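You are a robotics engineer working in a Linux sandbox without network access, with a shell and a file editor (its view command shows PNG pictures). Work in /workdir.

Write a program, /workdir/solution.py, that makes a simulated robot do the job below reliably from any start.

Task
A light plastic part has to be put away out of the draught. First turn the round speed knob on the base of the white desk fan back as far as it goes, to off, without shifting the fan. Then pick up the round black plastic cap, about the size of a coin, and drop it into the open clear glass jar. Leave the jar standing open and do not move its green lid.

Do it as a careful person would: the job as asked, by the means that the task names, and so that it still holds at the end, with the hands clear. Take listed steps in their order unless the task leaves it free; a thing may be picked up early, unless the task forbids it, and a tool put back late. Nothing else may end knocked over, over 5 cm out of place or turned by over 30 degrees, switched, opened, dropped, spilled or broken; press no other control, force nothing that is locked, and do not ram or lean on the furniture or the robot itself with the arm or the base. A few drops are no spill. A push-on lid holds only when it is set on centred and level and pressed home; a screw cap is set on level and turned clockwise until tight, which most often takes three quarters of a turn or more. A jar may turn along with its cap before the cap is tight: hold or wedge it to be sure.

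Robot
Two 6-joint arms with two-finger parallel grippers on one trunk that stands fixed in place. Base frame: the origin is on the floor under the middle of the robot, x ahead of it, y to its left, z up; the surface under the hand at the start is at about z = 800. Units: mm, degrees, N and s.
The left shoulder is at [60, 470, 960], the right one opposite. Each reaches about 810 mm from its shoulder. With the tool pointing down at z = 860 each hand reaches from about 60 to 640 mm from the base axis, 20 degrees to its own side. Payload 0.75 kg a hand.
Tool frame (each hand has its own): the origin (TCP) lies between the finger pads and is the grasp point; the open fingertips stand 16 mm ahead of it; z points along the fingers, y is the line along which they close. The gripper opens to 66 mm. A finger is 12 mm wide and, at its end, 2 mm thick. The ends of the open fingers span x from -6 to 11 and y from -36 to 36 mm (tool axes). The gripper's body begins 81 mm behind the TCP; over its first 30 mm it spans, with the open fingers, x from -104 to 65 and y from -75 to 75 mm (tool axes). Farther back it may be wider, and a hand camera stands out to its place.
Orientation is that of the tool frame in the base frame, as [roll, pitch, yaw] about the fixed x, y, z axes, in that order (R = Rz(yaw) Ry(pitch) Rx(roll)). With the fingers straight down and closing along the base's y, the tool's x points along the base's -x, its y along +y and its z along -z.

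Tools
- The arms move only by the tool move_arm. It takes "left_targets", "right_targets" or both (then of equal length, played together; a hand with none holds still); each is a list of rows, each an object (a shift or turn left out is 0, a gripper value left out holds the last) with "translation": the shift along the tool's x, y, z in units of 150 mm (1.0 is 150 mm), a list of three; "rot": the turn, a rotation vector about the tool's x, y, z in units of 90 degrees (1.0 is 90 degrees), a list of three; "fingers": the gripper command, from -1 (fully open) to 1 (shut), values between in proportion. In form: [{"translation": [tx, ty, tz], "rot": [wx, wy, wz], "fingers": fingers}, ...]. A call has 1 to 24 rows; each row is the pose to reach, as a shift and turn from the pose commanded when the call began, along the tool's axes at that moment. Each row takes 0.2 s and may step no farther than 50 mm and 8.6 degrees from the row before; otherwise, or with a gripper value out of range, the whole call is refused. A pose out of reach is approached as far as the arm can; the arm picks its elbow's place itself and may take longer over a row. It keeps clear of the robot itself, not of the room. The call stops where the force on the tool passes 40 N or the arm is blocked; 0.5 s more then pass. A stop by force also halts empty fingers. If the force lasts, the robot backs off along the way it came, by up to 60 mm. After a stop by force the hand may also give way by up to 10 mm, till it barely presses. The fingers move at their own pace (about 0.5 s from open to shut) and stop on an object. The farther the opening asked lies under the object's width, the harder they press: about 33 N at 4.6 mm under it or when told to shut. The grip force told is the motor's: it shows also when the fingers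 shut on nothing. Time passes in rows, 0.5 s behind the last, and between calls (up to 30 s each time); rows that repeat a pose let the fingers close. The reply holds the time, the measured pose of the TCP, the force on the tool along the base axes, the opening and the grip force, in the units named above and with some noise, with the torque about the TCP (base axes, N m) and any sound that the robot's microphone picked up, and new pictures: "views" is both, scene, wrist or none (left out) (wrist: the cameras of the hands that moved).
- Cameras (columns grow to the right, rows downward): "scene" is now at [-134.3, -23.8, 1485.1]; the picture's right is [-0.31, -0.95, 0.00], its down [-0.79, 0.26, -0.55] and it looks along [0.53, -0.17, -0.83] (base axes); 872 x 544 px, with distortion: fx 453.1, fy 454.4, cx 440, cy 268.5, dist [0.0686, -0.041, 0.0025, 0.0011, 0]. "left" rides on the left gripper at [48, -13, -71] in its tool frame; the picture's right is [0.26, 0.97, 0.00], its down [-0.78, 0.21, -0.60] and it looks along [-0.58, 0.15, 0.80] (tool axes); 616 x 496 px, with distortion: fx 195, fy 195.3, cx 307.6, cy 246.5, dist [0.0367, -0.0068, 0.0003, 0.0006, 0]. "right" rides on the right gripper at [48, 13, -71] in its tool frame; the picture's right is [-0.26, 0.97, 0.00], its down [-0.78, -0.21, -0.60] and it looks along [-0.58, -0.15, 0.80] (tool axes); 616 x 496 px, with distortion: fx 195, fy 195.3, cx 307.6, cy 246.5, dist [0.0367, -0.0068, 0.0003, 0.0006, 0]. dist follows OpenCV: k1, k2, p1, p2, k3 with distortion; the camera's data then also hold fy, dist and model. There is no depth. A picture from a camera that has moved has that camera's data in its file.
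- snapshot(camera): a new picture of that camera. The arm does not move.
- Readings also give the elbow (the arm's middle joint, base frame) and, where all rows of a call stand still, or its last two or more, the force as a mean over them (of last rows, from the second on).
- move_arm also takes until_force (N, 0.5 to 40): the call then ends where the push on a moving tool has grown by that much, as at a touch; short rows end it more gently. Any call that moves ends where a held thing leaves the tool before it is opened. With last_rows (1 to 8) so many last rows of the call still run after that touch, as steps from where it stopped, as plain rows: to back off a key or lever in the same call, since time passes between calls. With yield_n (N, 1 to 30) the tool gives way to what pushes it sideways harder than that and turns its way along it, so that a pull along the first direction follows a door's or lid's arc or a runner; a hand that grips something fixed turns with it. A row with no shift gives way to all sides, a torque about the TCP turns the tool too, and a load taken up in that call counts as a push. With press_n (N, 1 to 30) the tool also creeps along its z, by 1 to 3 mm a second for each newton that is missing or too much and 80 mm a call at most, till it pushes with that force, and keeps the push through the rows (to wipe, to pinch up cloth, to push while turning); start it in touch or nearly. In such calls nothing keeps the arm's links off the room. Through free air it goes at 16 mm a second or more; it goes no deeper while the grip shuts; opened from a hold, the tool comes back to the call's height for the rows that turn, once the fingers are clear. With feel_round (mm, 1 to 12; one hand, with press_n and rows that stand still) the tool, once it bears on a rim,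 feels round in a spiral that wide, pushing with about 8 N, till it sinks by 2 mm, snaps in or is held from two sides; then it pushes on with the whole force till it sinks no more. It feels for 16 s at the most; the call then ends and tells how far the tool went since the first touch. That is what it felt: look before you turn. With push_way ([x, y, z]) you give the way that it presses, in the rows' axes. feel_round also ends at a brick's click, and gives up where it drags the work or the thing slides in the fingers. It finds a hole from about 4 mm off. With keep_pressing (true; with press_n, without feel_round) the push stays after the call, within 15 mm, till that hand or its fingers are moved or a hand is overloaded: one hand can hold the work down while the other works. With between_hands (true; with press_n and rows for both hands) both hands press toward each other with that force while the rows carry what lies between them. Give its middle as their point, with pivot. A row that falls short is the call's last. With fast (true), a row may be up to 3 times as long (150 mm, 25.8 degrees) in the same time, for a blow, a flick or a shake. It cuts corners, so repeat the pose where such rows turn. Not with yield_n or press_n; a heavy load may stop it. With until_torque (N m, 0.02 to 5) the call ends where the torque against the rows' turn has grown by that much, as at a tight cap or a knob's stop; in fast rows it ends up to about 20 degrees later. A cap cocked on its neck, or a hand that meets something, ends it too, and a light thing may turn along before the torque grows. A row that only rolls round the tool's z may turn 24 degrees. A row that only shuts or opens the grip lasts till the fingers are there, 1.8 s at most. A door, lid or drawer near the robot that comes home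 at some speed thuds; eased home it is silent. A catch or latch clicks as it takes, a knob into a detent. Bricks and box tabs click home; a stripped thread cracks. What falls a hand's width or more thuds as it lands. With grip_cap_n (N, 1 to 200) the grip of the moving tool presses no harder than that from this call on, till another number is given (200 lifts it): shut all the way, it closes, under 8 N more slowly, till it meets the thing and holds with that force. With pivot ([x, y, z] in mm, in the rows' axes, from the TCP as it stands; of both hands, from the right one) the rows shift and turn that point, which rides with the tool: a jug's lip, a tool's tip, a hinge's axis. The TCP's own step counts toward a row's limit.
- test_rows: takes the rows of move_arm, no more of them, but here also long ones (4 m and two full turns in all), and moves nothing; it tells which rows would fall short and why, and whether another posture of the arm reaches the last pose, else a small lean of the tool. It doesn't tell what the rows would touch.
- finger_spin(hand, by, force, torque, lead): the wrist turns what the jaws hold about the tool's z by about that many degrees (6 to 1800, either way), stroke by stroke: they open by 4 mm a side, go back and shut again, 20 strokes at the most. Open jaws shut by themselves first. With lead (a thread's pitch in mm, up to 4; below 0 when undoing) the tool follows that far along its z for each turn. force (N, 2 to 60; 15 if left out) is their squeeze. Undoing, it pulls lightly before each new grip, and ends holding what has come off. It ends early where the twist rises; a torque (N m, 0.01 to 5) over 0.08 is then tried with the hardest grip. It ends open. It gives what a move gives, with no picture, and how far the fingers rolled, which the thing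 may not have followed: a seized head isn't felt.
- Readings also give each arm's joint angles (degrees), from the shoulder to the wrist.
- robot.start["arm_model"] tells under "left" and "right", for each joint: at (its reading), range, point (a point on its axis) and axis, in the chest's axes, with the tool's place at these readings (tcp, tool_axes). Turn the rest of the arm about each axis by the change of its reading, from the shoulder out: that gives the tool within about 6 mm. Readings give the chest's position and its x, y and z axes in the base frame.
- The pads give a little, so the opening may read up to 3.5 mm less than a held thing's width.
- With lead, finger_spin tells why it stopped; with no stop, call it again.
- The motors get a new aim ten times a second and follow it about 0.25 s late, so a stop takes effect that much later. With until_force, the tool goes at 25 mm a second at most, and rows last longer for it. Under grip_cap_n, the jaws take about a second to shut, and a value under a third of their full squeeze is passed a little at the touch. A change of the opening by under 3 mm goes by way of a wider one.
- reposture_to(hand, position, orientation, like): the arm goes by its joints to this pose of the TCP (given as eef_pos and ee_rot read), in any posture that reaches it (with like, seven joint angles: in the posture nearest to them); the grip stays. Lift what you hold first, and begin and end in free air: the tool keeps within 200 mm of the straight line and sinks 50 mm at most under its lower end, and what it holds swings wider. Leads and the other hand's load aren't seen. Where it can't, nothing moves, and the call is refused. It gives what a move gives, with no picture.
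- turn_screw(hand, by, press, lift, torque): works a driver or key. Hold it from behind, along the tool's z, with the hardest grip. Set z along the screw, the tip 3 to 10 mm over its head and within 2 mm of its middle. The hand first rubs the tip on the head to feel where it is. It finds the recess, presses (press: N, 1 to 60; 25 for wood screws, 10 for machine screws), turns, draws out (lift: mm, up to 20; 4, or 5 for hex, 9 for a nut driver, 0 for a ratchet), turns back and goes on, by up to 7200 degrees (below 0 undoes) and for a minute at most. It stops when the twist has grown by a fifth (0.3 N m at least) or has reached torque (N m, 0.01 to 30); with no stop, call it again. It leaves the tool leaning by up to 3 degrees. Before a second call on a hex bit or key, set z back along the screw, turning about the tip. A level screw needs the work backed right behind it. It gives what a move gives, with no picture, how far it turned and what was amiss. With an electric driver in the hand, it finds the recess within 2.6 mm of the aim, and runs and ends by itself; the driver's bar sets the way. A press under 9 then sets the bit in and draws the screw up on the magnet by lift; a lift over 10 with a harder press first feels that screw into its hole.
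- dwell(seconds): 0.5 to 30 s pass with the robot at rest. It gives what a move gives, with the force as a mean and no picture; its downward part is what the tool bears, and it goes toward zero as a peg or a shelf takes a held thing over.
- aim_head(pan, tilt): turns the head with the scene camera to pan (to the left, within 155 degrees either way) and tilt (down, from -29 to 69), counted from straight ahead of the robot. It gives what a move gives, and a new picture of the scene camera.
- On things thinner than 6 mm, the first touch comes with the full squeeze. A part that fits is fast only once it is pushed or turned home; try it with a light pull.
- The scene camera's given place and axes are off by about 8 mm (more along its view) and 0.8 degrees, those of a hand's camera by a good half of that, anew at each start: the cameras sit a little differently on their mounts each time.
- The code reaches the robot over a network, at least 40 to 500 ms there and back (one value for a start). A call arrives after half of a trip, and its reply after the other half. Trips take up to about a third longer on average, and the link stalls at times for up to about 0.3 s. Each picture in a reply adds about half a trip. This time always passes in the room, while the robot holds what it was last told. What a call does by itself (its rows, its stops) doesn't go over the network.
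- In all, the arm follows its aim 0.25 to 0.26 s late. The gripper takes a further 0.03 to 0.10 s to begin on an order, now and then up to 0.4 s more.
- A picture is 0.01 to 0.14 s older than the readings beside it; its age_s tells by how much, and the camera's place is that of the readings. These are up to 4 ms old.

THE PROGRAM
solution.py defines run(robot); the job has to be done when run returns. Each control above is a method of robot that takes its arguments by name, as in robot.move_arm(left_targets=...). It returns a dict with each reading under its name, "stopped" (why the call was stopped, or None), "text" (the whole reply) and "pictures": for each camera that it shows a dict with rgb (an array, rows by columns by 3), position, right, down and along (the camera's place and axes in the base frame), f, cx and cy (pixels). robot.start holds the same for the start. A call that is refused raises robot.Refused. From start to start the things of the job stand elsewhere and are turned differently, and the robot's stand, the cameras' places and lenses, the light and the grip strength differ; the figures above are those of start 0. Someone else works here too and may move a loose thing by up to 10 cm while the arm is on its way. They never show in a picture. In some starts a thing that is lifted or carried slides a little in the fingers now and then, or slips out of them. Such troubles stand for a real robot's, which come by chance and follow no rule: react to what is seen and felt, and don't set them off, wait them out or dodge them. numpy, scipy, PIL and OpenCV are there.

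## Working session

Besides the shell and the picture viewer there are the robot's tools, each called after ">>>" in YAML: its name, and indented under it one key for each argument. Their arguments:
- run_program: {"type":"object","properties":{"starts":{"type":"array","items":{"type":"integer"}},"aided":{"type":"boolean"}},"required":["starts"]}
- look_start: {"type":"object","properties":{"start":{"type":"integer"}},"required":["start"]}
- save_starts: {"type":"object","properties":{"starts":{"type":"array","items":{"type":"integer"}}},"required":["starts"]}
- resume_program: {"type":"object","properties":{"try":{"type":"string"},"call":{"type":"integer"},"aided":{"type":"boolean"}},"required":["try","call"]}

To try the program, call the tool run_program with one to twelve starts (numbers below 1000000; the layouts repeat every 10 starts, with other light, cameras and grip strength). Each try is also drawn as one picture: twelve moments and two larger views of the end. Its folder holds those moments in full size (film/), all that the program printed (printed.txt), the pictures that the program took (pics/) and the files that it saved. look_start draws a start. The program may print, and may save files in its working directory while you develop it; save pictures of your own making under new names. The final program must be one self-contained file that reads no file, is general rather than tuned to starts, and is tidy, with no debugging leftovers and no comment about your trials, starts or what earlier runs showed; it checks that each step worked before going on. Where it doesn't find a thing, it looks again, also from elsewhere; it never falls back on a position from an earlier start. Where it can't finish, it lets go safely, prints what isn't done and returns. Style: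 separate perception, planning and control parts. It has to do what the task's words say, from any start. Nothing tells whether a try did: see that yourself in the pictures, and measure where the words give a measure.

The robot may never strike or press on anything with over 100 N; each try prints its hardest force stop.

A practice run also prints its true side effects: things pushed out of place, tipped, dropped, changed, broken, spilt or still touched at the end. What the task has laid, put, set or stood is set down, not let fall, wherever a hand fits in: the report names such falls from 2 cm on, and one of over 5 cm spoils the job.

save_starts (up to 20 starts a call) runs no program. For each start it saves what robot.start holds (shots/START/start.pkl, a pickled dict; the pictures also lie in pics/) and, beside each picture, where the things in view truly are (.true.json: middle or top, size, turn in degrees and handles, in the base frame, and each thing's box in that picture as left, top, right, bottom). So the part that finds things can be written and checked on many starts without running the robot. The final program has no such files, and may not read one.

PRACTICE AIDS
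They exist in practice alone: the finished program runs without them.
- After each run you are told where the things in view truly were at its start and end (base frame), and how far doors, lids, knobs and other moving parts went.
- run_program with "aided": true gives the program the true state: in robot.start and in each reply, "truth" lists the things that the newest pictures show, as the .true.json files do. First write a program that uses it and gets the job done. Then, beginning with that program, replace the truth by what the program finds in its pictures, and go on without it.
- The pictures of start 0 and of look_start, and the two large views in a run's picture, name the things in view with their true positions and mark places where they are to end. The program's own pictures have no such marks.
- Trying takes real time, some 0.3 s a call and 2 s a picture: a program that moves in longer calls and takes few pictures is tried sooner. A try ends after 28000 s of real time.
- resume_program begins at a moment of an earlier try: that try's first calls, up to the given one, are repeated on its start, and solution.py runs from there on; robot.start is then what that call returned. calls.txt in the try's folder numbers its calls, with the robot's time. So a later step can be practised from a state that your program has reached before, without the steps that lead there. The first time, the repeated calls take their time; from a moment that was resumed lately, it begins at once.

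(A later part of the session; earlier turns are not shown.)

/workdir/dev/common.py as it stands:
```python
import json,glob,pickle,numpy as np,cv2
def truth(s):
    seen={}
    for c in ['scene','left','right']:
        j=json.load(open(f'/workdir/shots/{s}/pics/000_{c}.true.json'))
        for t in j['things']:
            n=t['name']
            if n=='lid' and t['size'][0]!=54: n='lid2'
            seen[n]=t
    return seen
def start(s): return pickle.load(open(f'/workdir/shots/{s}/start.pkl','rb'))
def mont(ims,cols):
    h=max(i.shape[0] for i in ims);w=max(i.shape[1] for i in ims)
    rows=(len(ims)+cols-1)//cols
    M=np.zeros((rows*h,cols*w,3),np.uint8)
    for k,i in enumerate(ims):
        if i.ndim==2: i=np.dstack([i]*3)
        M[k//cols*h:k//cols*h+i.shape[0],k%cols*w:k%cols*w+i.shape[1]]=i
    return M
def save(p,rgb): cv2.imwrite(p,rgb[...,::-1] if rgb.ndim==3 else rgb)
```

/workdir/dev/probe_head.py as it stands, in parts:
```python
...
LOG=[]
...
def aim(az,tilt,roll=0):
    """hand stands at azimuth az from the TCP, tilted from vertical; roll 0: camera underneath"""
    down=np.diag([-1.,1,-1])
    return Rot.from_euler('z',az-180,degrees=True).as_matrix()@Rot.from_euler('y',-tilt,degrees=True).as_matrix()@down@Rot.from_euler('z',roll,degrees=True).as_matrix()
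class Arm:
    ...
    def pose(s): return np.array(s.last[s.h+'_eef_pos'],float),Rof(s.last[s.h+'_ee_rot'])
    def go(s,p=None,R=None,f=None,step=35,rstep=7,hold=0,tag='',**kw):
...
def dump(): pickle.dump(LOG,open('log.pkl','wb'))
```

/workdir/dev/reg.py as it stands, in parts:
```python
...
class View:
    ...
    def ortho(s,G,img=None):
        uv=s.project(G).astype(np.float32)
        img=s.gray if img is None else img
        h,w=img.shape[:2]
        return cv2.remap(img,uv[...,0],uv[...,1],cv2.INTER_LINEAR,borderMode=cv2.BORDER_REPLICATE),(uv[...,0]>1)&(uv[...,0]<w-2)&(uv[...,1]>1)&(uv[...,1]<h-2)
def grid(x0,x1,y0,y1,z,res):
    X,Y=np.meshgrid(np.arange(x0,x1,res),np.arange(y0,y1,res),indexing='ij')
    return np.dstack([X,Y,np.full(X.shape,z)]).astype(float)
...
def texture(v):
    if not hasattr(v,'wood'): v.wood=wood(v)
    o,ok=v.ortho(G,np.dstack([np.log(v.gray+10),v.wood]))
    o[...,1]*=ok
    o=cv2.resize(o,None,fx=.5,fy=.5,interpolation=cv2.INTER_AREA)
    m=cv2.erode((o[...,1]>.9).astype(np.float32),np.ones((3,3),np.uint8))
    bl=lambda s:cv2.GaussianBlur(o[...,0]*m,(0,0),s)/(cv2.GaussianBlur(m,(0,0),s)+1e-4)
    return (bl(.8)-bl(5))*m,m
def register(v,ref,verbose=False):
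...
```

View /tmp/m.png

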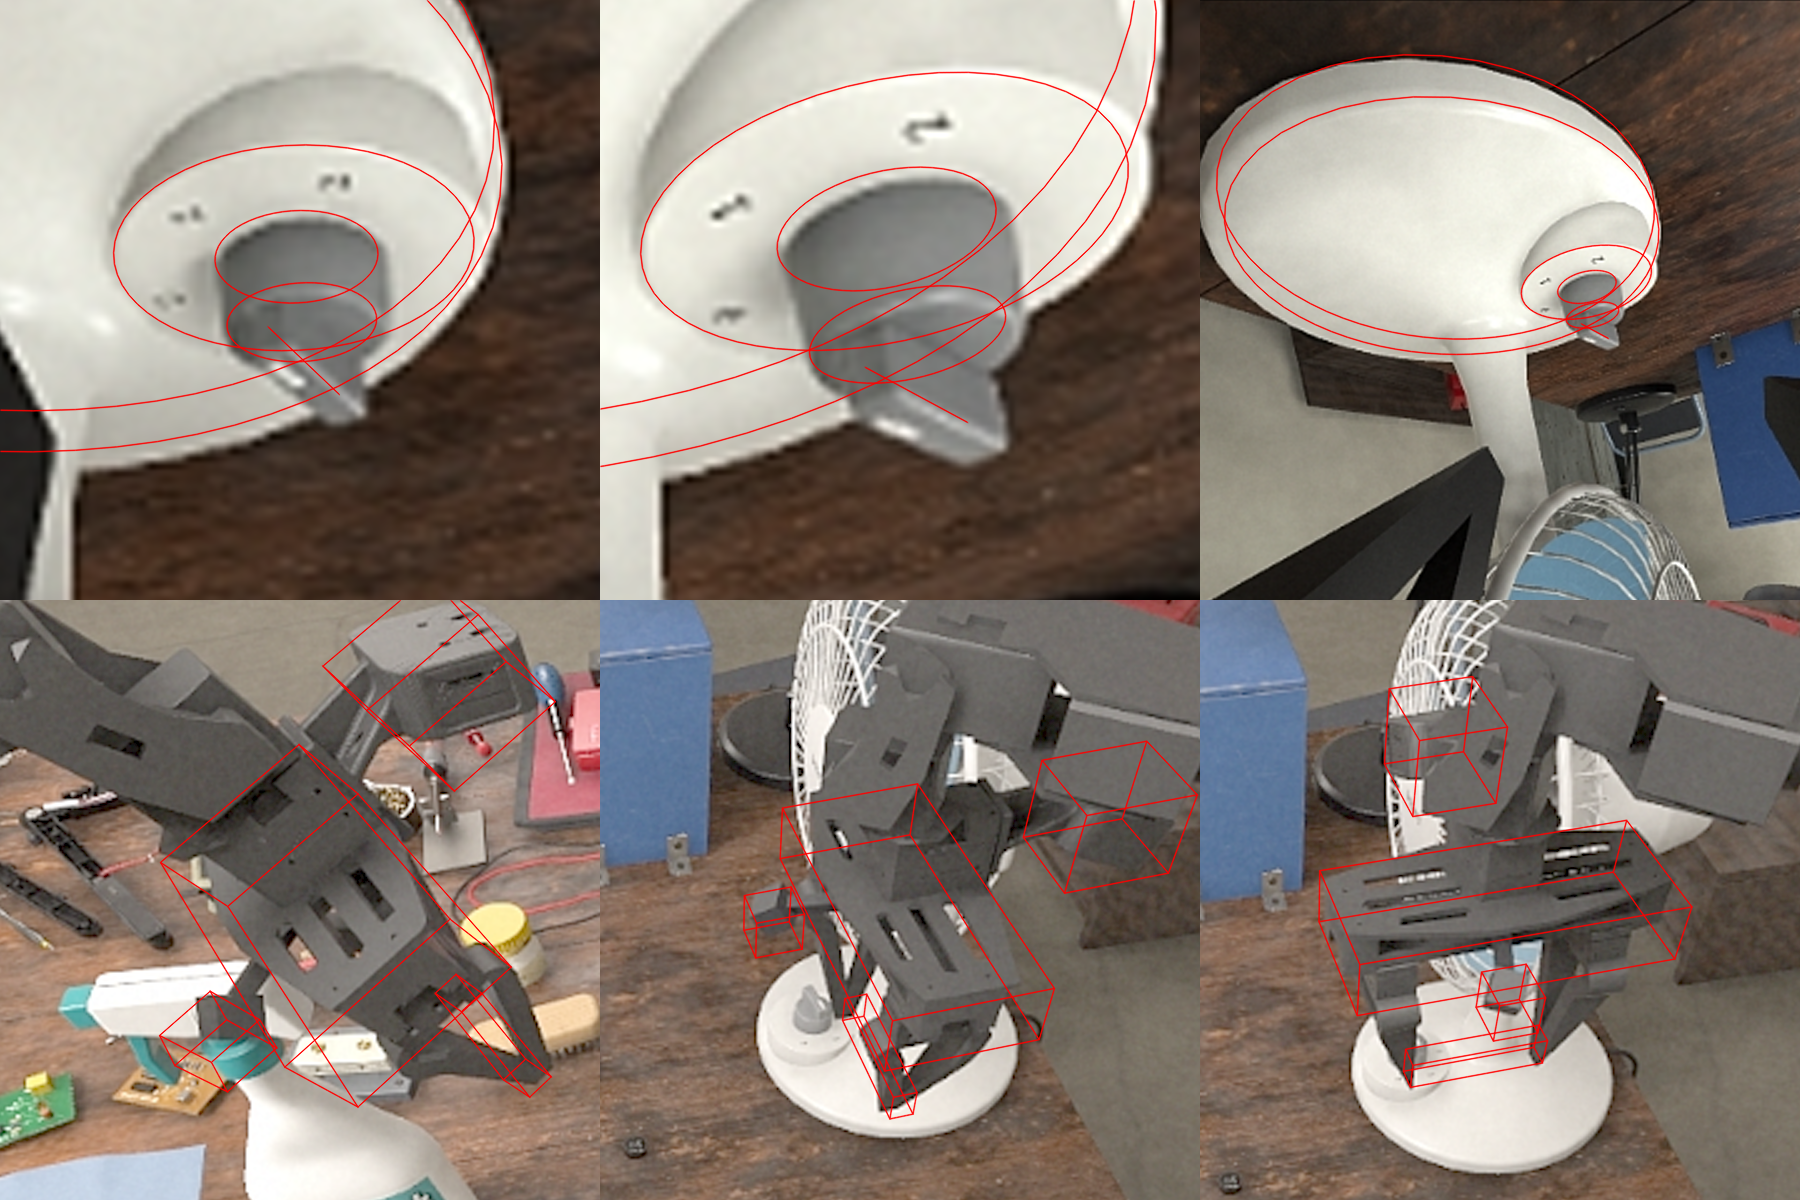

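```bash
cd /workdir/dev; cat > geo.py <<'E'
import numpy as np
from scipy.spatial.transform import Rotation as Rot
from probe_head import aim
def bx(x0,x1,y0,y1,z0,z1,d=4):
    g=np.meshgrid(*[np.linspace(a,b,int(abs(b-a)/d)+2) for a,b in((x0,x1),(y0,y1),(z0,z1))]);return np.stack(g,-1).reshape(-1,3)
bar=bx(-36,36,-75,75,-95,-72);bar=bar[np.abs(bar[:,0])<=np.interp(np.abs(bar[:,1]),[20,75],[36,22])]
A=np.array([[-0.26, 0.97, 0.00],[-0.78, -0.21, -0.60],[-0.58, -0.15, 0.80]])
cam=np.array([48,13,-71])+bx(-8,8,-8,8,-15,0)@A
c,s=np.cos(np.radians(25)),np.sin(np.radians(25))
d405=np.array([-85.5,0,-104.6])+bx(-21,21,-21,21,-26,0)@np.array([[c,0,-s],[0,1,0],[s,0,c]])
body=np.r_[bx(-35,28,-22,22,-140,-95),bx(-22,22,-30,30,-222,-135)]
def fingers(w):
    f=bx(-30,30,0,30,-72,16,3);b=16-f[:,2]
    f=f[(np.abs(f[:,0])<=np.interp(b,[0,70],[6,28]))&(f[:,1]<=np.interp(b,[0,60],[3,24]))]+[0,w/2,0]
    return np.r_[f,f*[1,-1,1]]
def polyd(P,poly):
    d=np.full(len(P),1e9);ins=np.ones(len(P),bool)
    for a,b in zip(poly,np.roll(poly,-1,0)):
        e=b-a;t=np.clip((P-a)@e/(e@e),0,1);d=np.minimum(d,np.linalg.norm(P-a-t[:,None]*e,axis=1));ins&=(e[0]*(P-a)[:,1]-e[1]*(P-a)[:,0])<=0
    return np.where(ins,-d,d)
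hull=np.array([[-50,20],[60,18],[100,12],[113,5],[126,-8],[134,-27],[120,-60],[100,-75],[-50,-75]],float)
cyl=np.array([[-50,20],[134,20],[134,-75],[-50,-75]],float)
def cage(P,poly): return polyd(np.c_[np.hypot(P[:,0],P[:,2]-1065),P[:,1]],poly).min()
def ik(p,R,flip=False):
    w=p-200*R[:,2]-[60,-470,960];q1=np.arctan2(w[1],w[0]);r=np.hypot(*w[:2]);D=np.hypot(r,w[2])
    a=np.arctan2(w[2],r)+np.arccos(np.clip((305.9**2+D*D-300**2)/(2*305.9*D),-1,1))
    e=305.9*np.array([np.cos(a)*np.cos(q1),np.cos(a)*np.sin(q1),np.sin(a)]);f=(w-e)/300
    y=np.array([-np.sin(q1),np.cos(q1),0]);F=np.c_[f,y,np.cross(f,y)]
    M=F.T@np.c_[R[:,2],R[:,1],-R[:,0]]
    q=Rot.from_matrix(M).as_euler('XYX',degrees=True)
    return np.r_[np.degrees(q1),90-np.degrees(a)-11.2,q].round(),e+[60,-470,960],w+[60,-470,960],D
if __name__=='__main__':
  print(ik(np.array([362.,-219,935]),aim(170,55))[0])
  for roll,tilts in((180,(40,45,50,55)),):
   for t in tilts:
    for az in range(80,211,10):
        R=aim(az,t,roll);p=np.array([0,0,851.])-R[:,2]*6
        out=[]
        for n,P in(('cam',cam),('bar',bar),('body',body),('fing',fingers(45))):
            W=p+P@R.T;out.append('%s %4.0f/%4.0f'%(n,cage(W,hull),cage(W,cyl)))
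        fa=[]
        for k in([480,-210,0],[480,-260,0],[530,-310,0]):
            q,e,w,D=ik(p+k,R);fa.append((round(cage(np.linspace(e,w,30)-k,hull)-25),q[2:].astype(int).tolist(),round(D)))
        print(roll,t,az,*out,'d405z %.0f'%(p+d405@R.T)[:,2].min(),fa)
E
python3 geo.py
```

```text
[ 63.   6. -71.  56. 121.]
180 40 80 cam   -2/ -15 bar   24/  -1 body   34/  19 fing   33/   7 d405z 862 [(-18, [-26, 113, -42], 592), (-8, [-26, 103, -41], 561), (14, [-30, 103, -49], 574)]
180 40 90 cam   -3/ -16 bar   25/   3 body   37/  23 fing   35/  10 d405z 862 [(-8, [-29, 105, -47], 577), (3, [-30, 96, -47], 544), (24, [-33, 94, -54], 556)]
180 40 100 cam   -4/ -18 bar   24/  -1 body   34/  19 fing   33/   7 d405z 862 [(1, [-32, 96, -52], 559), (12, [-34, 89, -51], 525), (31, [-36, 86, -58], 535)]
180 40 110 cam   -6/ -21 bar   21/  -3 body   30/  13 fing   29/   6 d405z 862 [(10, [-35, 88, -57], 539), (19, [-37, 81, -56], 505), (37, [-40, 78, -62], 513)]
180 40 120 cam   -8/ -23 bar   17/  -5 body   25/   7 fing   24/   7 d405z 862 [(16, [-39, 80, -61], 518), (24, [-41, 73, -60], 483), (39, [-43, 70, -66], 491)]
180 40 130 cam  -11/ -24 bar   13/  -8 body   20/  -1 fing   20/   7 d405z 862 [(19, [-42, 72, -65], 495), (27, [-45, 66, -64], 460), (39, [-47, 61, -70], 468)]
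180 40 140 cam  -14/ -25 bar    7/ -11 body   14/  -7 fing   16/   8 d405z 862 [(20, [-46, 64, -69], 472), (26, [-49, 58, -68], 437), (36, [-51, 53, -74], 445)]
180 40 150 cam  -17/ -26 bar    1/ -14 body    7/ -12 fing   11/   8 d405z 862 [(18, [-50, 55, -73], 449), (22, [-54, 50, -72], 415), (29, [-55, 44, -79], 424)]
180 40 160 cam  -18/ -26 bar   -3/ -14 body   -1/ -18 fing    9/   7 d405z 862 [(12, [-54, 47, -77], 428), (15, [-58, 41, -75], 394), (20, [-59, 36, -83], 405)]
180 40 170 cam  -20/ -26 bar   -8/ -14 body  -10/ -22 fing    7/   7 d405z 862 [(4, [-58, 38, -82], 408), (6, [-63, 33, -80], 375), (8, [-62, 27, -89], 389)]
180 40 180 cam  -21/ -26 bar  -11/ -15 body  -19/ -23 fing    6/   6 d405z 862 [(-5, [-62, 29, -87], 391), (-5, [-68, 24, -84], 359), (-5, [-64, 18, -97], 377)]
180 40 190 cam  -21/ -26 bar  -14/ -16 body  -23/ -26 fing    5/   4 d405z 862 [(-16, [-65, 20, -94], 377), (-16, [-73, 15, -90], 348), (-16, [-57, 9, -114], 369)]
180 40 200 cam  -21/ -26 bar  -15/ -17 body  -24/ -30 fing    6/   3 d405z 862 [(-16, [-62, 12, -106], 369), (-16, [-70, 6, -103], 342), (-16, [14, 4, 165], 367)]
180 40 210 cam  -21/ -26 bar  -15/ -18 body  -24/ -31 fing    6/   3 d405z 862 [(-15, [-21, 4, -157], 365), (-15, [60, 4, 116], 341), (-15, [60, 11, 108], 371)]
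180 45 80 cam    7/  -8 bar   31/   6 body   43/  27 fing   39/  14 d405z 849 [(-6, [-31, 121, -46], 602), (-2, [-30, 108, -42], 570), (22, [-34, 108, -50], 582)]
180 45 90 cam    6/  -9 bar   32/  10 body   46/  32 fing   42/  17 d405z 849 [(0, [-33, 110, -48], 585), (9, [-33, 100, -46], 552), (32, [-37, 98, -53], 562)]
180 45 100 cam    4/ -10 bar   31/   6 body   43/  27 fing   39/  14 d405z 849 [(9, [-36, 100, -52], 566), (20, [-37, 92, -50], 531), (40, [-40, 89, -57], 540)]
180 45 110 cam    2/ -13 bar   28/   3 body   39/  21 fing   35/  11 d405z 849 [(18, [-39, 91, -55], 544), (28, [-41, 84, -54], 509), (46, [-44, 80, -60], 516)]
180 45 120 cam   -1/ -18 bar   25/   0 body   34/  14 fing   30/  11 d405z 849 [(25, [-43, 83, -59], 521), (34, [-45, 76, -57], 485), (50, [-48, 72, -63], 491)]
180 45 130 cam   -4/ -20 bar   21/  -3 body   28/   5 fing   26/  11 d405z 849 [(30, [-47, 74, -62], 496), (37, [-50, 68, -60], 460), (50, [-52, 63, -65], 466)]
180 45 140 cam   -8/ -22 bar   15/  -6 body   23/  -2 fing   21/  12 d405z 849 [(31, [-51, 65, -64], 471), (37, [-55, 60, -62], 434), (48, [-58, 54, -68], 441)]
180 45 150 cam  -12/ -23 bar    9/  -8 body   17/  -6 fing   17/  12 d405z 849 [(29, [-56, 57, -67], 445), (34, [-61, 51, -64], 409), (42, [-63, 45, -70], 417)]
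180 45 160 cam  -15/ -24 bar    4/  -8 body    9/  -9 fing   14/  12 d405z 849 [(25, [-62, 48, -69], 421), (27, [-67, 43, -66], 386), (33, [-70, 36, -72], 395)]
180 45 170 cam  -17/ -24 bar   -1/  -8 body   -0/ -11 fing   12/  11 d405z 849 [(18, [-68, 39, -71], 399), (19, [-76, 34, -67], 365), (21, [-79, 27, -72], 377)]
180 45 180 cam  -19/ -25 bar   -5/  -8 body   -8/ -11 fing   10/  10 d405z 849 [(10, [-76, 30, -72], 380), (10, [-86, 26, -66], 347), (10, [-90, 18, -71], 364)]
180 45 190 cam  -20/ -25 bar   -9/ -10 body  -11/ -14 fing    9/   8 d405z 849 [(0, [-87, 21, -71], 365), (0, [-102, 17, -61], 335), (0, [-110, 9, -60], 355)]
180 45 200 cam  -21/ -25 bar  -10/ -11 body  -12/ -19 fing   10/   7 d405z 849 [(1, [-103, 12, -64], 355), (1, [-133, 9, -40], 327), (1, [164, 4, 15], 353)]
180 45 210 cam  -21/ -25 bar  -10/ -13 body  -11/ -21 fing   11/   6 d405z 849 [(2, [-158, 5, -20], 350), (2, [152, 8, 24], 326), (2, [104, 11, 65], 357)]
180 50 80 cam   15/   0 bar   38/  13 body   53/  35 fing   44/  21 d405z 836 [(11, [-37, 129, -51], 611), (5, [-33, 113, -43], 578), (30, [-38, 112, -52], 589)]
180 50 90 cam   14/  -1 bar   39/  17 body   55/  39 fing   47/  23 d405z 836 [(9, [-37, 115, -50], 593), (16, [-36, 104, -47], 559), (39, [-40, 102, -54], 568)]
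180 50 100 cam   13/  -2 bar   38/  13 body   53/  35 fing   44/  21 d405z 836 [(17, [-39, 104, -52], 572), (27, [-40, 96, -50], 537), (48, [-44, 92, -56], 544)]
180 50 110 cam   11/  -7 bar   35/  10 body   48/  28 fing   41/  18 d405z 836 [(26, [-43, 95, -55], 549), (36, [-44, 87, -52], 513), (55, [-48, 83, -58], 518)]
180 50 120 cam    7/ -11 bar   32/   7 body   43/  21 fing   37/  16 d405z 836 [(34, [-46, 86, -57], 524), (43, [-49, 79, -54], 487), (60, [-52, 74, -59], 491)]
180 50 130 cam    3/ -15 bar   28/   3 body   37/  12 fing   32/  16 d405z 836 [(39, [-51, 77, -59], 497), (47, [-54, 71, -56], 460), (61, [-58, 65, -61], 464)]
180 50 140 cam   -1/ -18 bar   23/  -0 body   31/   6 fing   28/  17 d405z 836 [(41, [-56, 68, -60], 470), (47, [-60, 62, -57], 432), (59, [-64, 56, -62], 437)]
180 50 150 cam   -6/ -19 bar   17/  -1 body   25/   3 fing   23/  17 d405z 836 [(41, [-62, 59, -61], 442), (45, [-67, 54, -58], 405), (54, [-71, 47, -62], 411)]
180 50 160 cam  -10/ -21 bar   12/  -2 body   18/   1 fing   19/  17 d405z 836 [(37, [-69, 50, -61], 416), (40, [-76, 45, -57], 380), (46, [-81, 39, -61], 387)]
180 50 170 cam  -13/ -21 bar    7/  -2 body   11/   1 fing   17/  16 d405z 836 [(32, [-78, 41, -61], 391), (33, [-86, 37, -55], 356), (35, [-93, 30, -57], 367)]
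180 50 180 cam  -16/ -22 bar    2/  -1 body    4/   2 fing   15/  15 d405z 836 [(24, [-90, 33, -58], 370), (25, [-101, 29, -50], 337), (26, [-111, 22, -49], 352)]
180 50 190 cam  -17/ -22 bar   -2/  -3 body   -0/  -1 fing   14/  13 d405z 836 [(17, [-105, 24, -52], 353), (17, [-121, 22, -40], 322), (17, [-140, 15, -31], 342)]
180 50 200 cam  -19/ -22 bar   -3/  -5 body   -0/  -7 fing   15/  11 d405z 836 [(18, [-130, 17, -37], 342), (18, [-153, 17, -20], 314), (18, [174, 13, 5], 340)]
180 50 210 cam  -19/ -23 bar   -3/  -7 body    0/ -12 fing   16/  10 d405z 836 [(18, [-171, 13, -7], 337), (18, [165, 16, 11], 313), (18, [131, 17, 37], 344)]
180 55 80 cam   24/   8 bar   45/  21 body   62/  42 fing   50/  27 d405z 824 [(19, [-41, 132, -53], 619), (12, [-37, 118, -45], 586), (40, [-42, 117, -54], 596)]
180 55 90 cam   23/   7 bar   47/  24 body   64/  47 fing   52/  28 d405z 824 [(20, [-42, 121, -54], 600), (22, [-40, 108, -47], 566), (47, [-44, 106, -54], 574)]
180 55 100 cam   22/   5 bar   45/  21 body   62/  42 fing   50/  27 d405z 824 [(25, [-43, 108, -53], 578), (33, [-44, 99, -49], 542), (56, [-47, 95, -55], 548)]
180 55 110 cam   20/  -0 bar   42/  17 body   57/  36 fing   46/  25 d405z 824 [(33, [-46, 98, -54], 554), (43, [-48, 91, -51], 517), (63, [-51, 86, -56], 521)]
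180 55 120 cam   15/  -4 bar   39/  13 body   51/  28 fing   43/  22 d405z 824 [(42, [-50, 88, -55], 527), (51, [-52, 82, -52], 489), (68, [-56, 77, -56], 492)]
180 55 130 cam   11/ -10 bar   34/  11 body   46/  21 fing   38/  21 d405z 824 [(48, [-55, 79, -56], 499), (55, [-58, 73, -53], 461), (70, [-62, 68, -56], 463)]
180 55 140 cam    6/ -13 bar   30/   8 body   40/  15 fing   34/  22 d405z 824 [(51, [-60, 70, -56], 469), (56, [-65, 65, -53], 431), (70, [-69, 59, -56], 434)]
180 55 150 cam    1/ -15 bar   25/   6 body   33/  13 fing   29/  22 d405z 824 [(51, [-67, 61, -56], 440), (55, [-73, 57, -52], 402), (65, [-78, 50, -54], 406)]
180 55 160 cam   -4/ -17 bar   20/   6 body   26/  12 fing   25/  22 d405z 824 [(49, [-76, 53, -54], 412), (51, [-83, 49, -49], 374), (57, [-90, 42, -51], 380)]
180 55 170 cam   -8/ -17 bar   15/   6 body   21/  12 fing   23/  22 d405z 824 [(45, [-86, 45, -52], 385), (46, [-95, 41, -45], 349), (49, [-105, 34, -45], 358)]
180 55 180 cam  -11/ -17 bar    9/   7 body   14/  13 fing   21/  21 d405z 824 [(38, [-100, 37, -47], 362), (38, [-112, 34, -39], 328), (40, [-124, 28, -35], 341)]
180 55 190 cam  -14/ -18 bar    5/   5 body   11/  10 fing   20/  18 d405z 824 [(33, [-118, 30, -38], 343), (33, [-133, 29, -28], 312), (33, [-151, 23, -19], 331)]
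180 55 200 cam  -15/ -18 bar    5/   3 body   11/   6 fing   21/  16 d405z 824 [(34, [-143, 24, -24], 331), (34, [-160, 25, -12], 303), (34, [176, 22, 3], 328)]
180 55 210 cam  -17/ -19 bar    4/  -0 body   11/  -1 fing   21/  14 d405z 824 [(35, [-174, 22, -4], 325), (35, [169, 25, 7], 301), (35, [144, 24, 24], 333)]
```

```bash
cd /workdir/dev; cat > fan0.py <<'E'
def disc(r0,r1,res):
    n=int(r1/res)+1;d=np.hypot(*np.mgrid[-n:n+1,-n:n+1])*res
    k=((d>=r0)&(d<=r1)).astype(np.float32);return k/k.sum()
def find_knob(v):
    g=grid(250,760,-600,400,847,1.)
    o,ok=v.ortho(g,v.rgb.astype(np.float32))
    lo=o.min(2)*ok;white=(lo>.6*np.percentile(v.rgb.min(2),99)).astype(np.float32)
    f=lambda im,a,b:cv2.filter2D(im,-1,disc(a,b,1.))
    ring=f(lo,21,30);core=f(lo,0,13)
    sc=f(white,21,30)**4*(1-core/(ring+1))
    i=np.unravel_index(sc.argmax(),sc.shape);return g[i],sc[i]
E
cat probe_head.py reg.py fan0.py > ../solution.py; cat >> ../solution.py <<'E'
def run(robot):
    LOG.append(robot.start)
    L=Arm(robot,'left');R=Arm(robot,'right')
    S={'dR':np.eye(3),'dp':np.zeros(3)}
    def fix(r):
        v=View(r['pictures']['right']);tcp,Rm=R.pose()
        v.R=S['dR']@v.R;v.p=tcp+S['dp']+S['dR']@(v.p-tcp)
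        q=register(v,ref)
        if q:
            S['dR']=v.R@v.R0.T;S['dp']=v.p+S['dR']@(tcp-v.p0)-tcp
        print('   fix',q,S['dp'].round(1),Rot.from_matrix(S['dR']).as_rotvec(degrees=True).round(2),'grip pt',(tcp+S['dp']+S['dR']@Rm[:,2]*8-k).round(1),[(t['centre'],t.get('now',t.get('yaw'))) for t in r.get('truth',[]) if t['name'] in('desk fan speed dial','desk fan','desk fan vanes')])
    def to(p,Rw,n=0,**kw):
        p=p-S['dp'];Rw=S['dR'].T@Rw
        r=R.go(p,Rw,**kw)
        for i in range(n):
            mp,mR=R.pose()
            if np.linalg.norm(p-mp)<.8: break
            r=R.go(R.cp+(p-mp),R.cR,tag='trim')
        return r
    def look(tag='look',views='wrist'): fix(R.go(views=views,tag=tag))
    def at(az,back=0,up=0,tilt=55):
        Rw=aim(az,tilt,180);return k+[0,0,3+up]-Rw[:,2]*(8+back),Rw
    try:
        L.go([260,80,1170]);L.go([300,470,1180])
        R.go([220,-220,1090],aim(180,0));R.go([200,-420,1120])
        LOG.append(robot.aim_head(pan=-12,tilt=52))
        sv=View(LOG[-1]['pictures']['scene']);ref=texture(sv);k,sc=find_knob(sv);print(k,sc)
        R.go([220,-120,1080]);R.go([330,-60,1020],aim(110,0,180));look()
        to(*at(110,100,10,40));look()
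        to(*at(105,40),f=-.5);look(views='both')
        to(*at(100,20),n=2,step=10);look()
        for stroke in range(3):
            to(*at(92),n=3,step=10,rstep=4);look()
            to(*at(92),n=4);look(views='both')
            R.go(f=1,grip_cap_n=10,tag='grip');look()
            for az in (102,112,122,132):
                r=to(*at(az),rstep=3,tag='turn%d'%az,views='wrist' if az<132 else 'both');fix(r)
                print([l for l in r['text'].split('\n') if not l.startswith(('left','right','chest','head','time'))],[x for x in r if not x.startswith(('left','right','chest','head','time'))])
            R.go(f=-.5,tag='open');look()
        to(*at(105,40),step=10);to(*at(110,100,10,40));look(views='both')
    finally: dump()
E
```

```text
(no output)
```

>>> run_program:
  starts: [0]
  aided: true

```text
start 0: the program ran to its end; ended at 169 s after 89 calls; force stops 0; side effects: none; picture: runs/003_start0/film.png
truly, at the start (base frame, mm): desk fan speed dial middle [480.0, -260.0, 847.0], turned to 80.0 degrees (shut 0.0, open 120.0); hinge cap middle [407.0, -102.0, 805.0], turned 173.0 degrees; nut jar middle [293.0, -2.0, 844.0], turned 135.0 degrees; desk fan vanes middle [480.0, -288.0, 1065.0], turned to 18936.6 degrees (shut 0.0, open 180.0); desk fan middle [480.0, -330.0, 999.0], turned 180.0 degrees; spray bottle trigger middle [350.0, 339.0, 1025.0], turned to -0.0 degrees (shut 0.0, open 20.0); lid middle [380.0, 130.0, 807.0], turned -90.0 degrees; spray bottle middle [350.0, 303.0, 935.0], turned -90.0 degrees; cleaning brush middle [515.0, 220.0, 817.0], turned -78.0 degrees; kitchen scale middle [558.0, 30.0, 809.0], turned 0.0 degrees; kitchen scale tare button middle [613.0, -56.0, 819.0], slid to -0.0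 (shut 0.0, open 2.0); lid middle [610.0, 250.0, 847.0], turned -120.0 degrees; cross-head terminal screw middle [523.0, 344.0, 828.0], turned to 0.0 degrees (shut 0.0, open 340.0)
truly, at the end (base frame, mm): desk fan speed dial middle [480.0, -260.0, 847.0], turned to 80.0 degrees (shut 0.0, open 120.0); hinge cap middle [407.0, -102.0, 805.0], turned 173.0 degrees; nut jar middle [293.0, -2.0, 844.0], turned 135.0 degrees; spray bottle trigger middle [350.0, 339.0, 1025.0], turned to -0.0 degrees (shut 0.0, open 20.0); spray bottle middle [350.0, 303.0, 935.0], turned -90.0 degrees; cleaning rag middle [373.0, 548.0, 801.0], its own corners [[266.0, 645.0, 801.0], [274.0, 447.0, 801.0], [473.0, 455.0, 801.0], [465.0, 652.0, 801.0]], 100% lying open; slotted terminal screw middle [527.0, 376.0, 828.0], turned to 0.0 degrees (shut 0.0, open 340.0); cross-head terminal screw middle [523.0, 344.0, 828.0], turned to 0.0 degrees (shut 0.0, open 340.0); radio board middle [535.0, 485.0, 809.0], turned -114.0 degrees; desk fan vanes middle [480.0, -288.0, 1065.0], turned to 444955.2 degrees (shut 0.0, open 180.0); terminal block middle [525.0, 360.0, 813.0], turned -97.0 degrees
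truly, parts that move: desk fan speed dial turns from 0 (shut) to 120 (open) degrees: 80 at the start, 80 to 80 on the way, 80 at the end; desk fan vanes turns from 0 (shut) to 180 (open) degrees: 18936.6 at the start, 18936.6 to 444955 on the way, 444955 at the end; spray bottle trigger turns from 0 (shut) to 20 (open) degrees: -0 at the start, -0 to -0 on the way, -0 at the end; kitchen scale tare button slides from 0 (shut) to 2 (open) mm: -0 at the start, -0 to -0 on the way, -0 at the end; cross-head terminal screw turns from 0 (shut) to 340 (open) degrees: 0 at the start, 0 to 0 on the way, 0 at the end; slotted terminal screw turns from 0 (shut) to 340 (open) degrees: 0 at the start, 0 to 0 on the way, 0 at the end
7] T [-0.3, 0.08, 0.05] w 0.0 1.1 q [78.1, -7.2, 0.0, 68.4, 6.3, 122.8, -16.5] None None
   fix (325, 0.2) [15.7 -0.   8.9] [-2.05 -0.15  1.02] grip pt [-505.6 -152.8  365.2] [([480.0, -260.0, 847.0], 80.0), ([480.0, -288.0, 1065.0], 411841.3)]
[] ['stopped', 'text', 'truth', 'pictures', 'cmd', 'tag']
83 turn122 right t 158.0 cmd [598.9 -44.4 845.6] err [-503.7 -156.3  365.3] rerr [ 48.   18.6 -14.9] F [1.7, 13.6, 14.0] T [-0.28, 0.15, 0.01] w 0.0 1.7 q [84.4, -8.9, 0.0, 70.0, -2.9, 119.9, -20.6] None None
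   fix (332, 0.19) [15.8 -1.   9.7] [-2.15 -0.15  0.9 ] grip pt [-506.6 -152.2  365.6] [([480.0, -260.0, 847.0], 80.0), ([480.0, -288.0, 1065.0], 417385.5)]
[] ['stopped', 'text', 'truth', 'pictures', 'cmd', 'tag']
84 turn132 right t 160.3 cmd [597.8 -44.1 844.9] err [-505.1 -156.3  366.1] rerr [ 48.1  18.5 -14.8] F [1.0, 11.0, 9.4] T [-0.16, 0.11, -0.02] w 0.0 1.5 q [90.7, -11.1, 0.0, 72.9, -11.7, 116.6, -24.3] None None
   fix (351, 0.2) [16.  -1.3 10.8] [-2.37 -0.19  0.73] grip pt [-507.9 -151.8  366.9] [([480.0, -260.0, 847.0], 80.0), ([480.0, -288.0, 1065.0], 423106.1)]
[] ['stopped', 'text', 'truth', 'pictures', 'cmd', 'tag']
85 open right t 162.9 cmd [597.8 -44.1 844.9] err [-506.1 -156.5  365.8] rerr [ 48.   18.7 -14.3] F [-0.8, 12.5, 13.2] T [-0.32, -0.08, -0.05] w 49.2 0.0 q [90.9, -11.2, 0.0, 73.1, -11.7, 116.4, -24.5] None None
86 look right t 164.0 cmd [597.8 -44.1 844.9] err [-506.  -156.6  365.8] rerr [ 48.   18.7 -14.3] F [-2.8, 10.8, 11.5] T [-0.26, -0.05, -0.11] w 49.2 0.1 q [90.9, -11.2, 0.0, 73.1, -11.7, 116.4, -24.5] None None
   fix (343, 0.24) [16.  -1.3 11.8] [-2.41 -0.12  0.78] grip pt [-508.7 -152.1  367.7] [([480.0, -260.0, 847.0], 80.0), ([480.0, -288.0, 1065.0], 432455.6)]
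87  right t 166.0 cmd [591.8 -10.7 865.7] err [-494.1 -191.6  369.2] rerr [50.4 13.2 -3.5] F [-3.1, -12.7, -18.1] T [0.28, -0.12, -0.03] w 49.2 0.0 q [81.1, -6.2, 0.0, 61.7, 1.5, 125.6, -19.1] None None
88  right t 167.5 cmd [578.3  16.5 930.9] err [-476.9 -246.6  361.6] rerr [48.9 13.5 -4.4] F [-2.3, 0.4, -10.0] T [-0.06, -0.1, -0.12] w 49.2 0.1 q [76.5, -11.6, 0.0, 54.2, 5.5, 125.1, -23.5] None None
89 look right t 168.5 cmd [578.3  16.5 930.9] err [-476.4 -247.1  362.6] rerr [49.2 13.6 -4.4] F [-1.2, 0.4, -9.5] T [0.07, -0.06, -0.13] w 49.2 0.0 q [76.3, -11.7, 0.0, 53.9, 5.7, 125.1, -23.6] None None
   fix (325, 0.17) [14.4 -0.8 16. ] [-2.11 -0.38  1.2 ] grip pt [-501.9 -179.8  454.7] [([480.0, -260.0, 847.0], 80.0), ([480.0, -288.0, 1065.0], 443821.1)]
```

```bash
cd /workdir; head -22 runs/003_start0/printed.txt | cut -c1-230; cd dev;  python3 -c "
import pickle
L=pickle.load(open('../runs/003_start0/log.pkl','rb'))
for i in (7,9,11): print([l for l in L[i]['text'].split('\n') if not l.startswith(('left_','right_','chest','head','time'))])"
```

```text
1  left t 1.3 cmd [ 260.   80. 1170.] err [-0.8  3.3  3.1] rerr [-0.6 -0.4 -0. ] F [-9.3, 18.8, -15.2] T [-0.18, -0.16, 0.02] w 66.0 0.0 q [62.8, 27.1, 0.0, 27.7, -0.3, 125.2, 62.7] None None
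2  left t 4.5 cmd [ 300.  470. 1180.] err [ 1.8  1.2 -2.7] rerr [-1.1  0.3  0. ] F [6.7, -0.2, 2.9] T [0.05, -0.39, 0.06] w 66.0 0.1 q [-0.6, -17.6, 0.0, 85.5, 0.4, 112.7, -0.5] None None
3  right t 5.8 cmd [ 220. -220. 1090.] err [ 3.4  2.6 -3.9] rerr [-0.5  0.1 -0.1] F [8.1, 11.8, 5.4] T [0.3, -0.11, 0.06] w 66.0 0.0 q [57.2, -10.7, 0.0, 96.8, -0.1, 94.3, 57.3] None None
4  right t 7.8 cmd [ 200. -420. 1120.] err [ 2.1  1.7 -0.6] rerr [ 0.4 -0.3  0.2] F [7.3, 2.9, 7.0] T [0.02, -0.34, -0.07] w 66.0 0.1 q [19.6, -38.0, 0.0, 111.3, 0.3, 106.2, 19.4] None None
[618. -50. 847.] 0.23140335
6  right t 12.4 cmd [ 220. -120. 1080.] err [-2.2 -2.8  0.6] rerr [ 0.1 -0.2  0. ] F [-5.5, -13.3, -9.9] T [0.33, -0.03, 0.07] w 66.0 0.1 q [65.6, 4.3, 0.0, 80.8, -0.2, 94.8, 65.6] None None
7  right t 16.4 cmd [ 330.  -60. 1020.] err [-3.1 -0.1  1.6] rerr [-0.3 -0.1 -0.3] F [-13.0, -18.7, -9.1] T [0.33, -0.03, -0.01] w 66.0 0.0 q [57.1, 27.4, 0.0, 58.4, -0.3, 94.4, -52.7] None None
8 look right t 17.5 cmd [ 330.  -60. 1020.] err [-2.8  0.1  1.7] rerr [-0.2 -0.2 -0.2] F [-12.4, -17.3, -8.9] T [0.3, -0.05, 0.0] w 66.0 0.0 q [57.0, 27.4, 0.0, 58.3, -0.3, 94.4, -52.8] None None
   fix (206, 0.44) [26.9 -2.3  7.9] [-1.45  0.69  1.24] grip pt [-263.9  -12.5  174.6] [([480.0, -260.0, 847.0], 80.0), ([480.0, -288.0, 1065.0], 63113.7), ([480.0, -330.0, 999.0], 180.0)]
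9  right t 19.5 cmd [567.3  17.6 934.9] err [-181.6  -58.5   64.5] rerr [27.6 10.7  0.9] F [-8.2, -12.6, -2.6] T [0.28, -0.04, 0.02] w 66.0 0.0 q [55.6, 53.5, 0.0, 15.8, -8.4, 116.0, -57.2] None None
10 look right t 20.6 cmd [567.3  17.6 934.9] err [-181.3  -58.3   65.6] rerr [27.6 10.5  0.9] F [-7.1, -9.7, -2.6] T [0.31, -0.13, 0.06] w 66.0 0.0 q [55.6, 53.8, 0.0, 15.1, -8.6, 116.3, -57.2] None None
   fix (252, 0.46) [28.5 -2.6  7.2] [-1.53  0.82  1.18] grip pt [-203.2    5.3  152.8] [([480.0, -260.0, 847.0], 80.0), ([480.0, -288.0, 1065.0], 71118.9), ([480.0, -330.0, 999.0], 180.0)]
11  right t 22.8 cmd [579.3  -9.4 870.4] err [-192.7  -33.   118.2] rerr [40.1 13.4  5.1] F [-2.6, -5.4, 1.0] T [0.28, -0.07, 0.11] w 49.9 0.0 q [55.9, 56.0, 0.0, 13.4, -10.1, 117.7, -57.2] None None
12 look right t 23.8 cmd [579.3  -9.4 870.4] err [-192.7  -32.9  118.2] rerr [40.1 13.4  5.1] F [-1.7, -5.1, 0.8] T [0.19, -0.04, 0.13] w 49.9 0.2 q [55.9, 56.0, 0.0, 13.4, -10.1, 117.7, -57.2] None None
   fix (243, 0.47) [28.2 -3.4  6.8] [-1.47  0.83  1.12] grip pt [-202.8    2.6  140.6] [([480.0, -260.0, 847.0], 80.0), ([480.0, -288.0, 1065.0], 78971.2), ([480.0, -330.0, 999.0], 180.0)]
13  right t 26.0 cmd [585.8 -24.1 859.3] err [-200.   -19.5  113.3] rerr [39.7 12.5  7.7] F [4.3, 8.2, 1.9] T [-0.27, 0.06, -0.03] w 49.9 0.0 q [55.7, 55.7, 0.0, 17.2, -9.2, 116.2, -55.5] None None
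14 trim right t 27.1 cmd [785.9  -4.5 746. ] err [-399.7  -38.4  230.2] rerr [40.2 12.2  7.8] F [-6.3, -9.4, -0.6] T [0.16, -0.16, -0.04] w 49.9 0.1 q [55.6, 56.1, 0.0, 15.6, -9.1, 116.8, -55.4] None None
15 trim right t 28.2 cmd [985.5  14.3 629. ] err [-597.6  -56.9  346.1] rerr [40.3 12.1  7.7] F [-5.8, -6.1, 1.6] T [0.23, -0.18, -0.02] w 49.9 0.0 q [55.5, 57.2, 0.0, 13.8, -9.2, 117.5, -55.6] None None
16 look right t 29.2 cmd [985.5  14.3 629. ] err [-597.5  -57.   346.1] rerr [40.3 12.1  7.7] F [-4.8, -5.0, 1.4] T [0.24, -0.15, -0.01] w 49.9 0.0 q [55.5, 57.2, 0.0, 13.7, -9.2, 117.5, -55.6] None None
   fix (227, 0.47) [28.5 -3.4  6.3] [-1.44  0.88  1.15] grip pt [-201.3    2.1  126.6] [([480.0, -260.0, 847.0], 80.0), ([480.0, -288.0, 1065.0], 92728.6), ([480.0, -330.0, 999.0], 180.0)]
17  right t 35.4 cmd [787.4 -12.9 738.7] err [-561.6 -155.5  321.1] rerr [39.6 12.3  7.7] F [7.5, 14.0, 3.4] T [0.23, -0.26, 0.04] w 49.9 0.1 q [63.9, 5.4, 0.0, 84.4, -4.7, 102.9, -41.6] None None
18  right t 40.9 cmd [589.2 -40.1 848.3] err [-530.4 -256.9  307.6] rerr [39.9 11.4  7.9] F [1.8, 6.3, 0.2] T [0.28, -0.13, -0.03] w 49.9 0.1 q [86.9, -23.5, 0.0, 95.9, 3.5, 121.5, -13.7] None None
["right joints allow a turn about the tool's z of: [220.0, -120.0]"]
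['right hand out of reach, approached as far as the arm can: row 2 (row 2: the arm is stretched; short by 3.0 mm and 0.0 degrees)', "right joints allow a turn about the tool's z of: [230.0, -110.0]"]
['right hand out of reach, approached as far as the arm can: row 1 (row 1: the arm is stretched; short by 11.0 mm and 3.0 degrees)', "right joints allow a turn about the tool's z of: [230.0, -110.0]"]
```

View /workdir/runs/003_start0/pics/005_scene.png

```text
The path /workdir/runs/003_start0/pics/005_scene.png does not exist. Please provide a valid path.
```

```bash
cd /workdir; ls runs/003_start0/pics | grep scene.png | head -3; cp $(ls runs/003_start0/pics/*scene.png | sed -n 2p) /tmp/m.png
```

```text
000_scene.png
006_scene.png
015_scene.png
```

View /tmp/m.png

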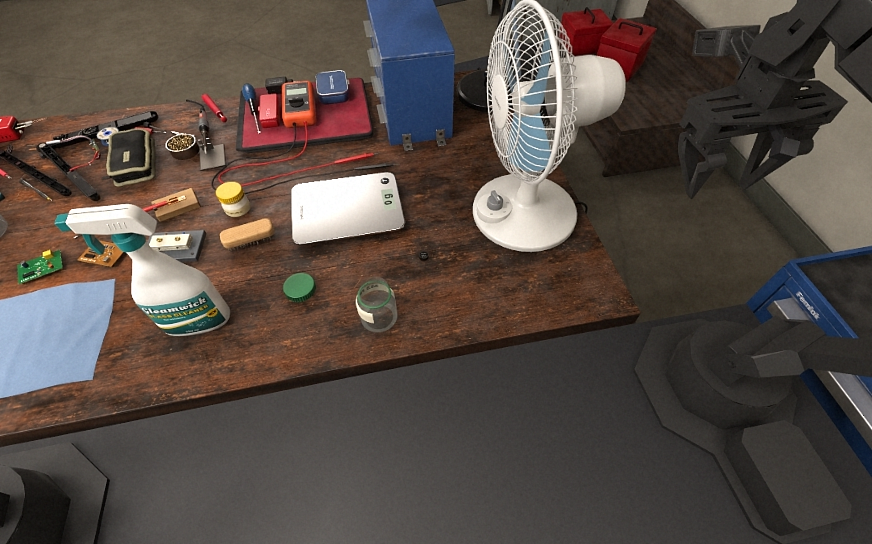

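```bash
cd /workdir/dev; cat > fan0.py <<'E'
def disc(r0,r1,res):
    n=int(r1/res)+1;d=np.hypot(*np.mgrid[-n:n+1,-n:n+1])*res
    k=((d>=r0)&(d<=r1)).astype(np.float32);return k/k.sum()
def find_knob(v):
    lo=v.rgb.min(2).astype(np.float32);lvl=np.percentile(lo,99)
    f=lambda im,a,b,res=1.:cv2.filter2D(im.astype(np.float32),-1,disc(a,b,res))
    g=grid(200,850,-700,500,806,3.);o,ok=v.ortho(g,lo);w=(o>.45*lvl)&ok
    sc=f(w,80,99,3.)-f(w,113,130,3.);i=np.unravel_index(sc.argmax(),sc.shape);c=g[i];s0=sc[i]
    lvl=np.median(o[np.linalg.norm(g-c,axis=2)<95])
    g=grid(c[0]-120,c[0]+120,c[1]-120,c[1]+120,846,1.);o,ok=v.ortho(g,lo);o=o/lvl
    sc=(f(o,22,30)-f(o,0,17))*(np.abs(np.linalg.norm((g-c)[...,:2],axis=2)-65)<15)
    i=np.unravel_index(sc.argmax(),sc.shape);return g[i],(c,s0,sc[i])
E
python3 -c "
from common import *
from reg import *
exec(open('fan0.py').read())
ref,V,Hs=pickle.load(open('bench.pkl','rb'))
for s,v in V.items(): print(s,find_knob(v))
"
sed -n '/^def run/,$p' ../solution.py > /tmp/run.py; cat probe_head.py reg.py fan0.py /tmp/run.py > ../solution.py
```

```text
0 (array([ 532., -282.,  846.]), (array([ 482., -319.,  806.]), np.float32(0.8420777), np.float32(0.3856911)))
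1 (array([ 478., -258.,  846.]), (array([ 482., -322.,  806.]), np.float32(0.8960601), np.float32(0.36049253)))
2 (array([ 527., -304.,  846.]), (array([ 479., -319.,  806.]), np.float32(0.8644416), np.float32(0.44289684)))
3 (array([ 479., -258.,  846.]), (array([ 482., -325.,  806.]), np.float32(0.8770833), np.float32(0.36237317)))
4 (array([ 477., -257.,  846.]), (array([ 488., -325.,  806.]), np.float32(0.91944444), np.float32(0.3563882)))
5 (array([ 478., -257.,  846.]), (array([ 485., -325.,  806.]), np.float32(0.90069443), np.float32(0.34442085)))
6 (array([ 478., -258.,  846.]), (array([ 482., -322.,  806.]), np.float32(0.8993056), np.float32(0.3630578)))
7 (array([ 477., -259.,  846.]), (array([ 482., -322.,  806.]), np.float32(0.8944019), np.float32(0.3502754)))
8 (array([ 478., -257.,  846.]), (array([ 485., -328.,  806.]), np.float32(0.9145833), np.float32(0.37772137)))
9 (array([ 478., -258.,  846.]), (array([ 482., -322.,  806.]), np.float32(0.8770833), np.float32(0.35483402)))
10 (array([ 478., -257.,  846.]), (array([ 482., -325.,  806.]), np.float32(0.8979167), np.float32(0.35851437)))
11 (array([ 478., -257.,  846.]), (array([ 485., -325.,  806.]), np.float32(0.92083335), np.float32(0.37647086)))
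12 (array([ 477., -257.,  846.]), (array([ 482., -322.,  806.]), np.float32(0.8923611), np.float32(0.3437791)))
13 (array([ 532., -317.,  846.]), (array([ 482., -322.,  806.]), np.float32(0.8756519), np.float32(0.39782524)))
14 (array([ 478., -258.,  846.]), (array([ 482., -322.,  806.]), np.float32(0.8819444), np.float32(0.34519714)))
15 (array([ 478., -257.,  846.]), (array([ 482., -322.,  806.]), np.float32(0.9125), np.float32(0.3377617)))
16 (array([ 478., -259.,  846.]), (array([ 485., -325.,  806.]), np.float32(0.9158163), np.float32(0.35781026)))
18 (array([ 477., -257.,  846.]), (array([ 482., -322.,  806.]), np.float32(0.91180557), np.float32(0.3585037)))
19 (array([ 478., -257.,  846.]), (array([ 482., -322.,  806.]), np.float32(0.90208334), np.float32(0.3741939)))
```

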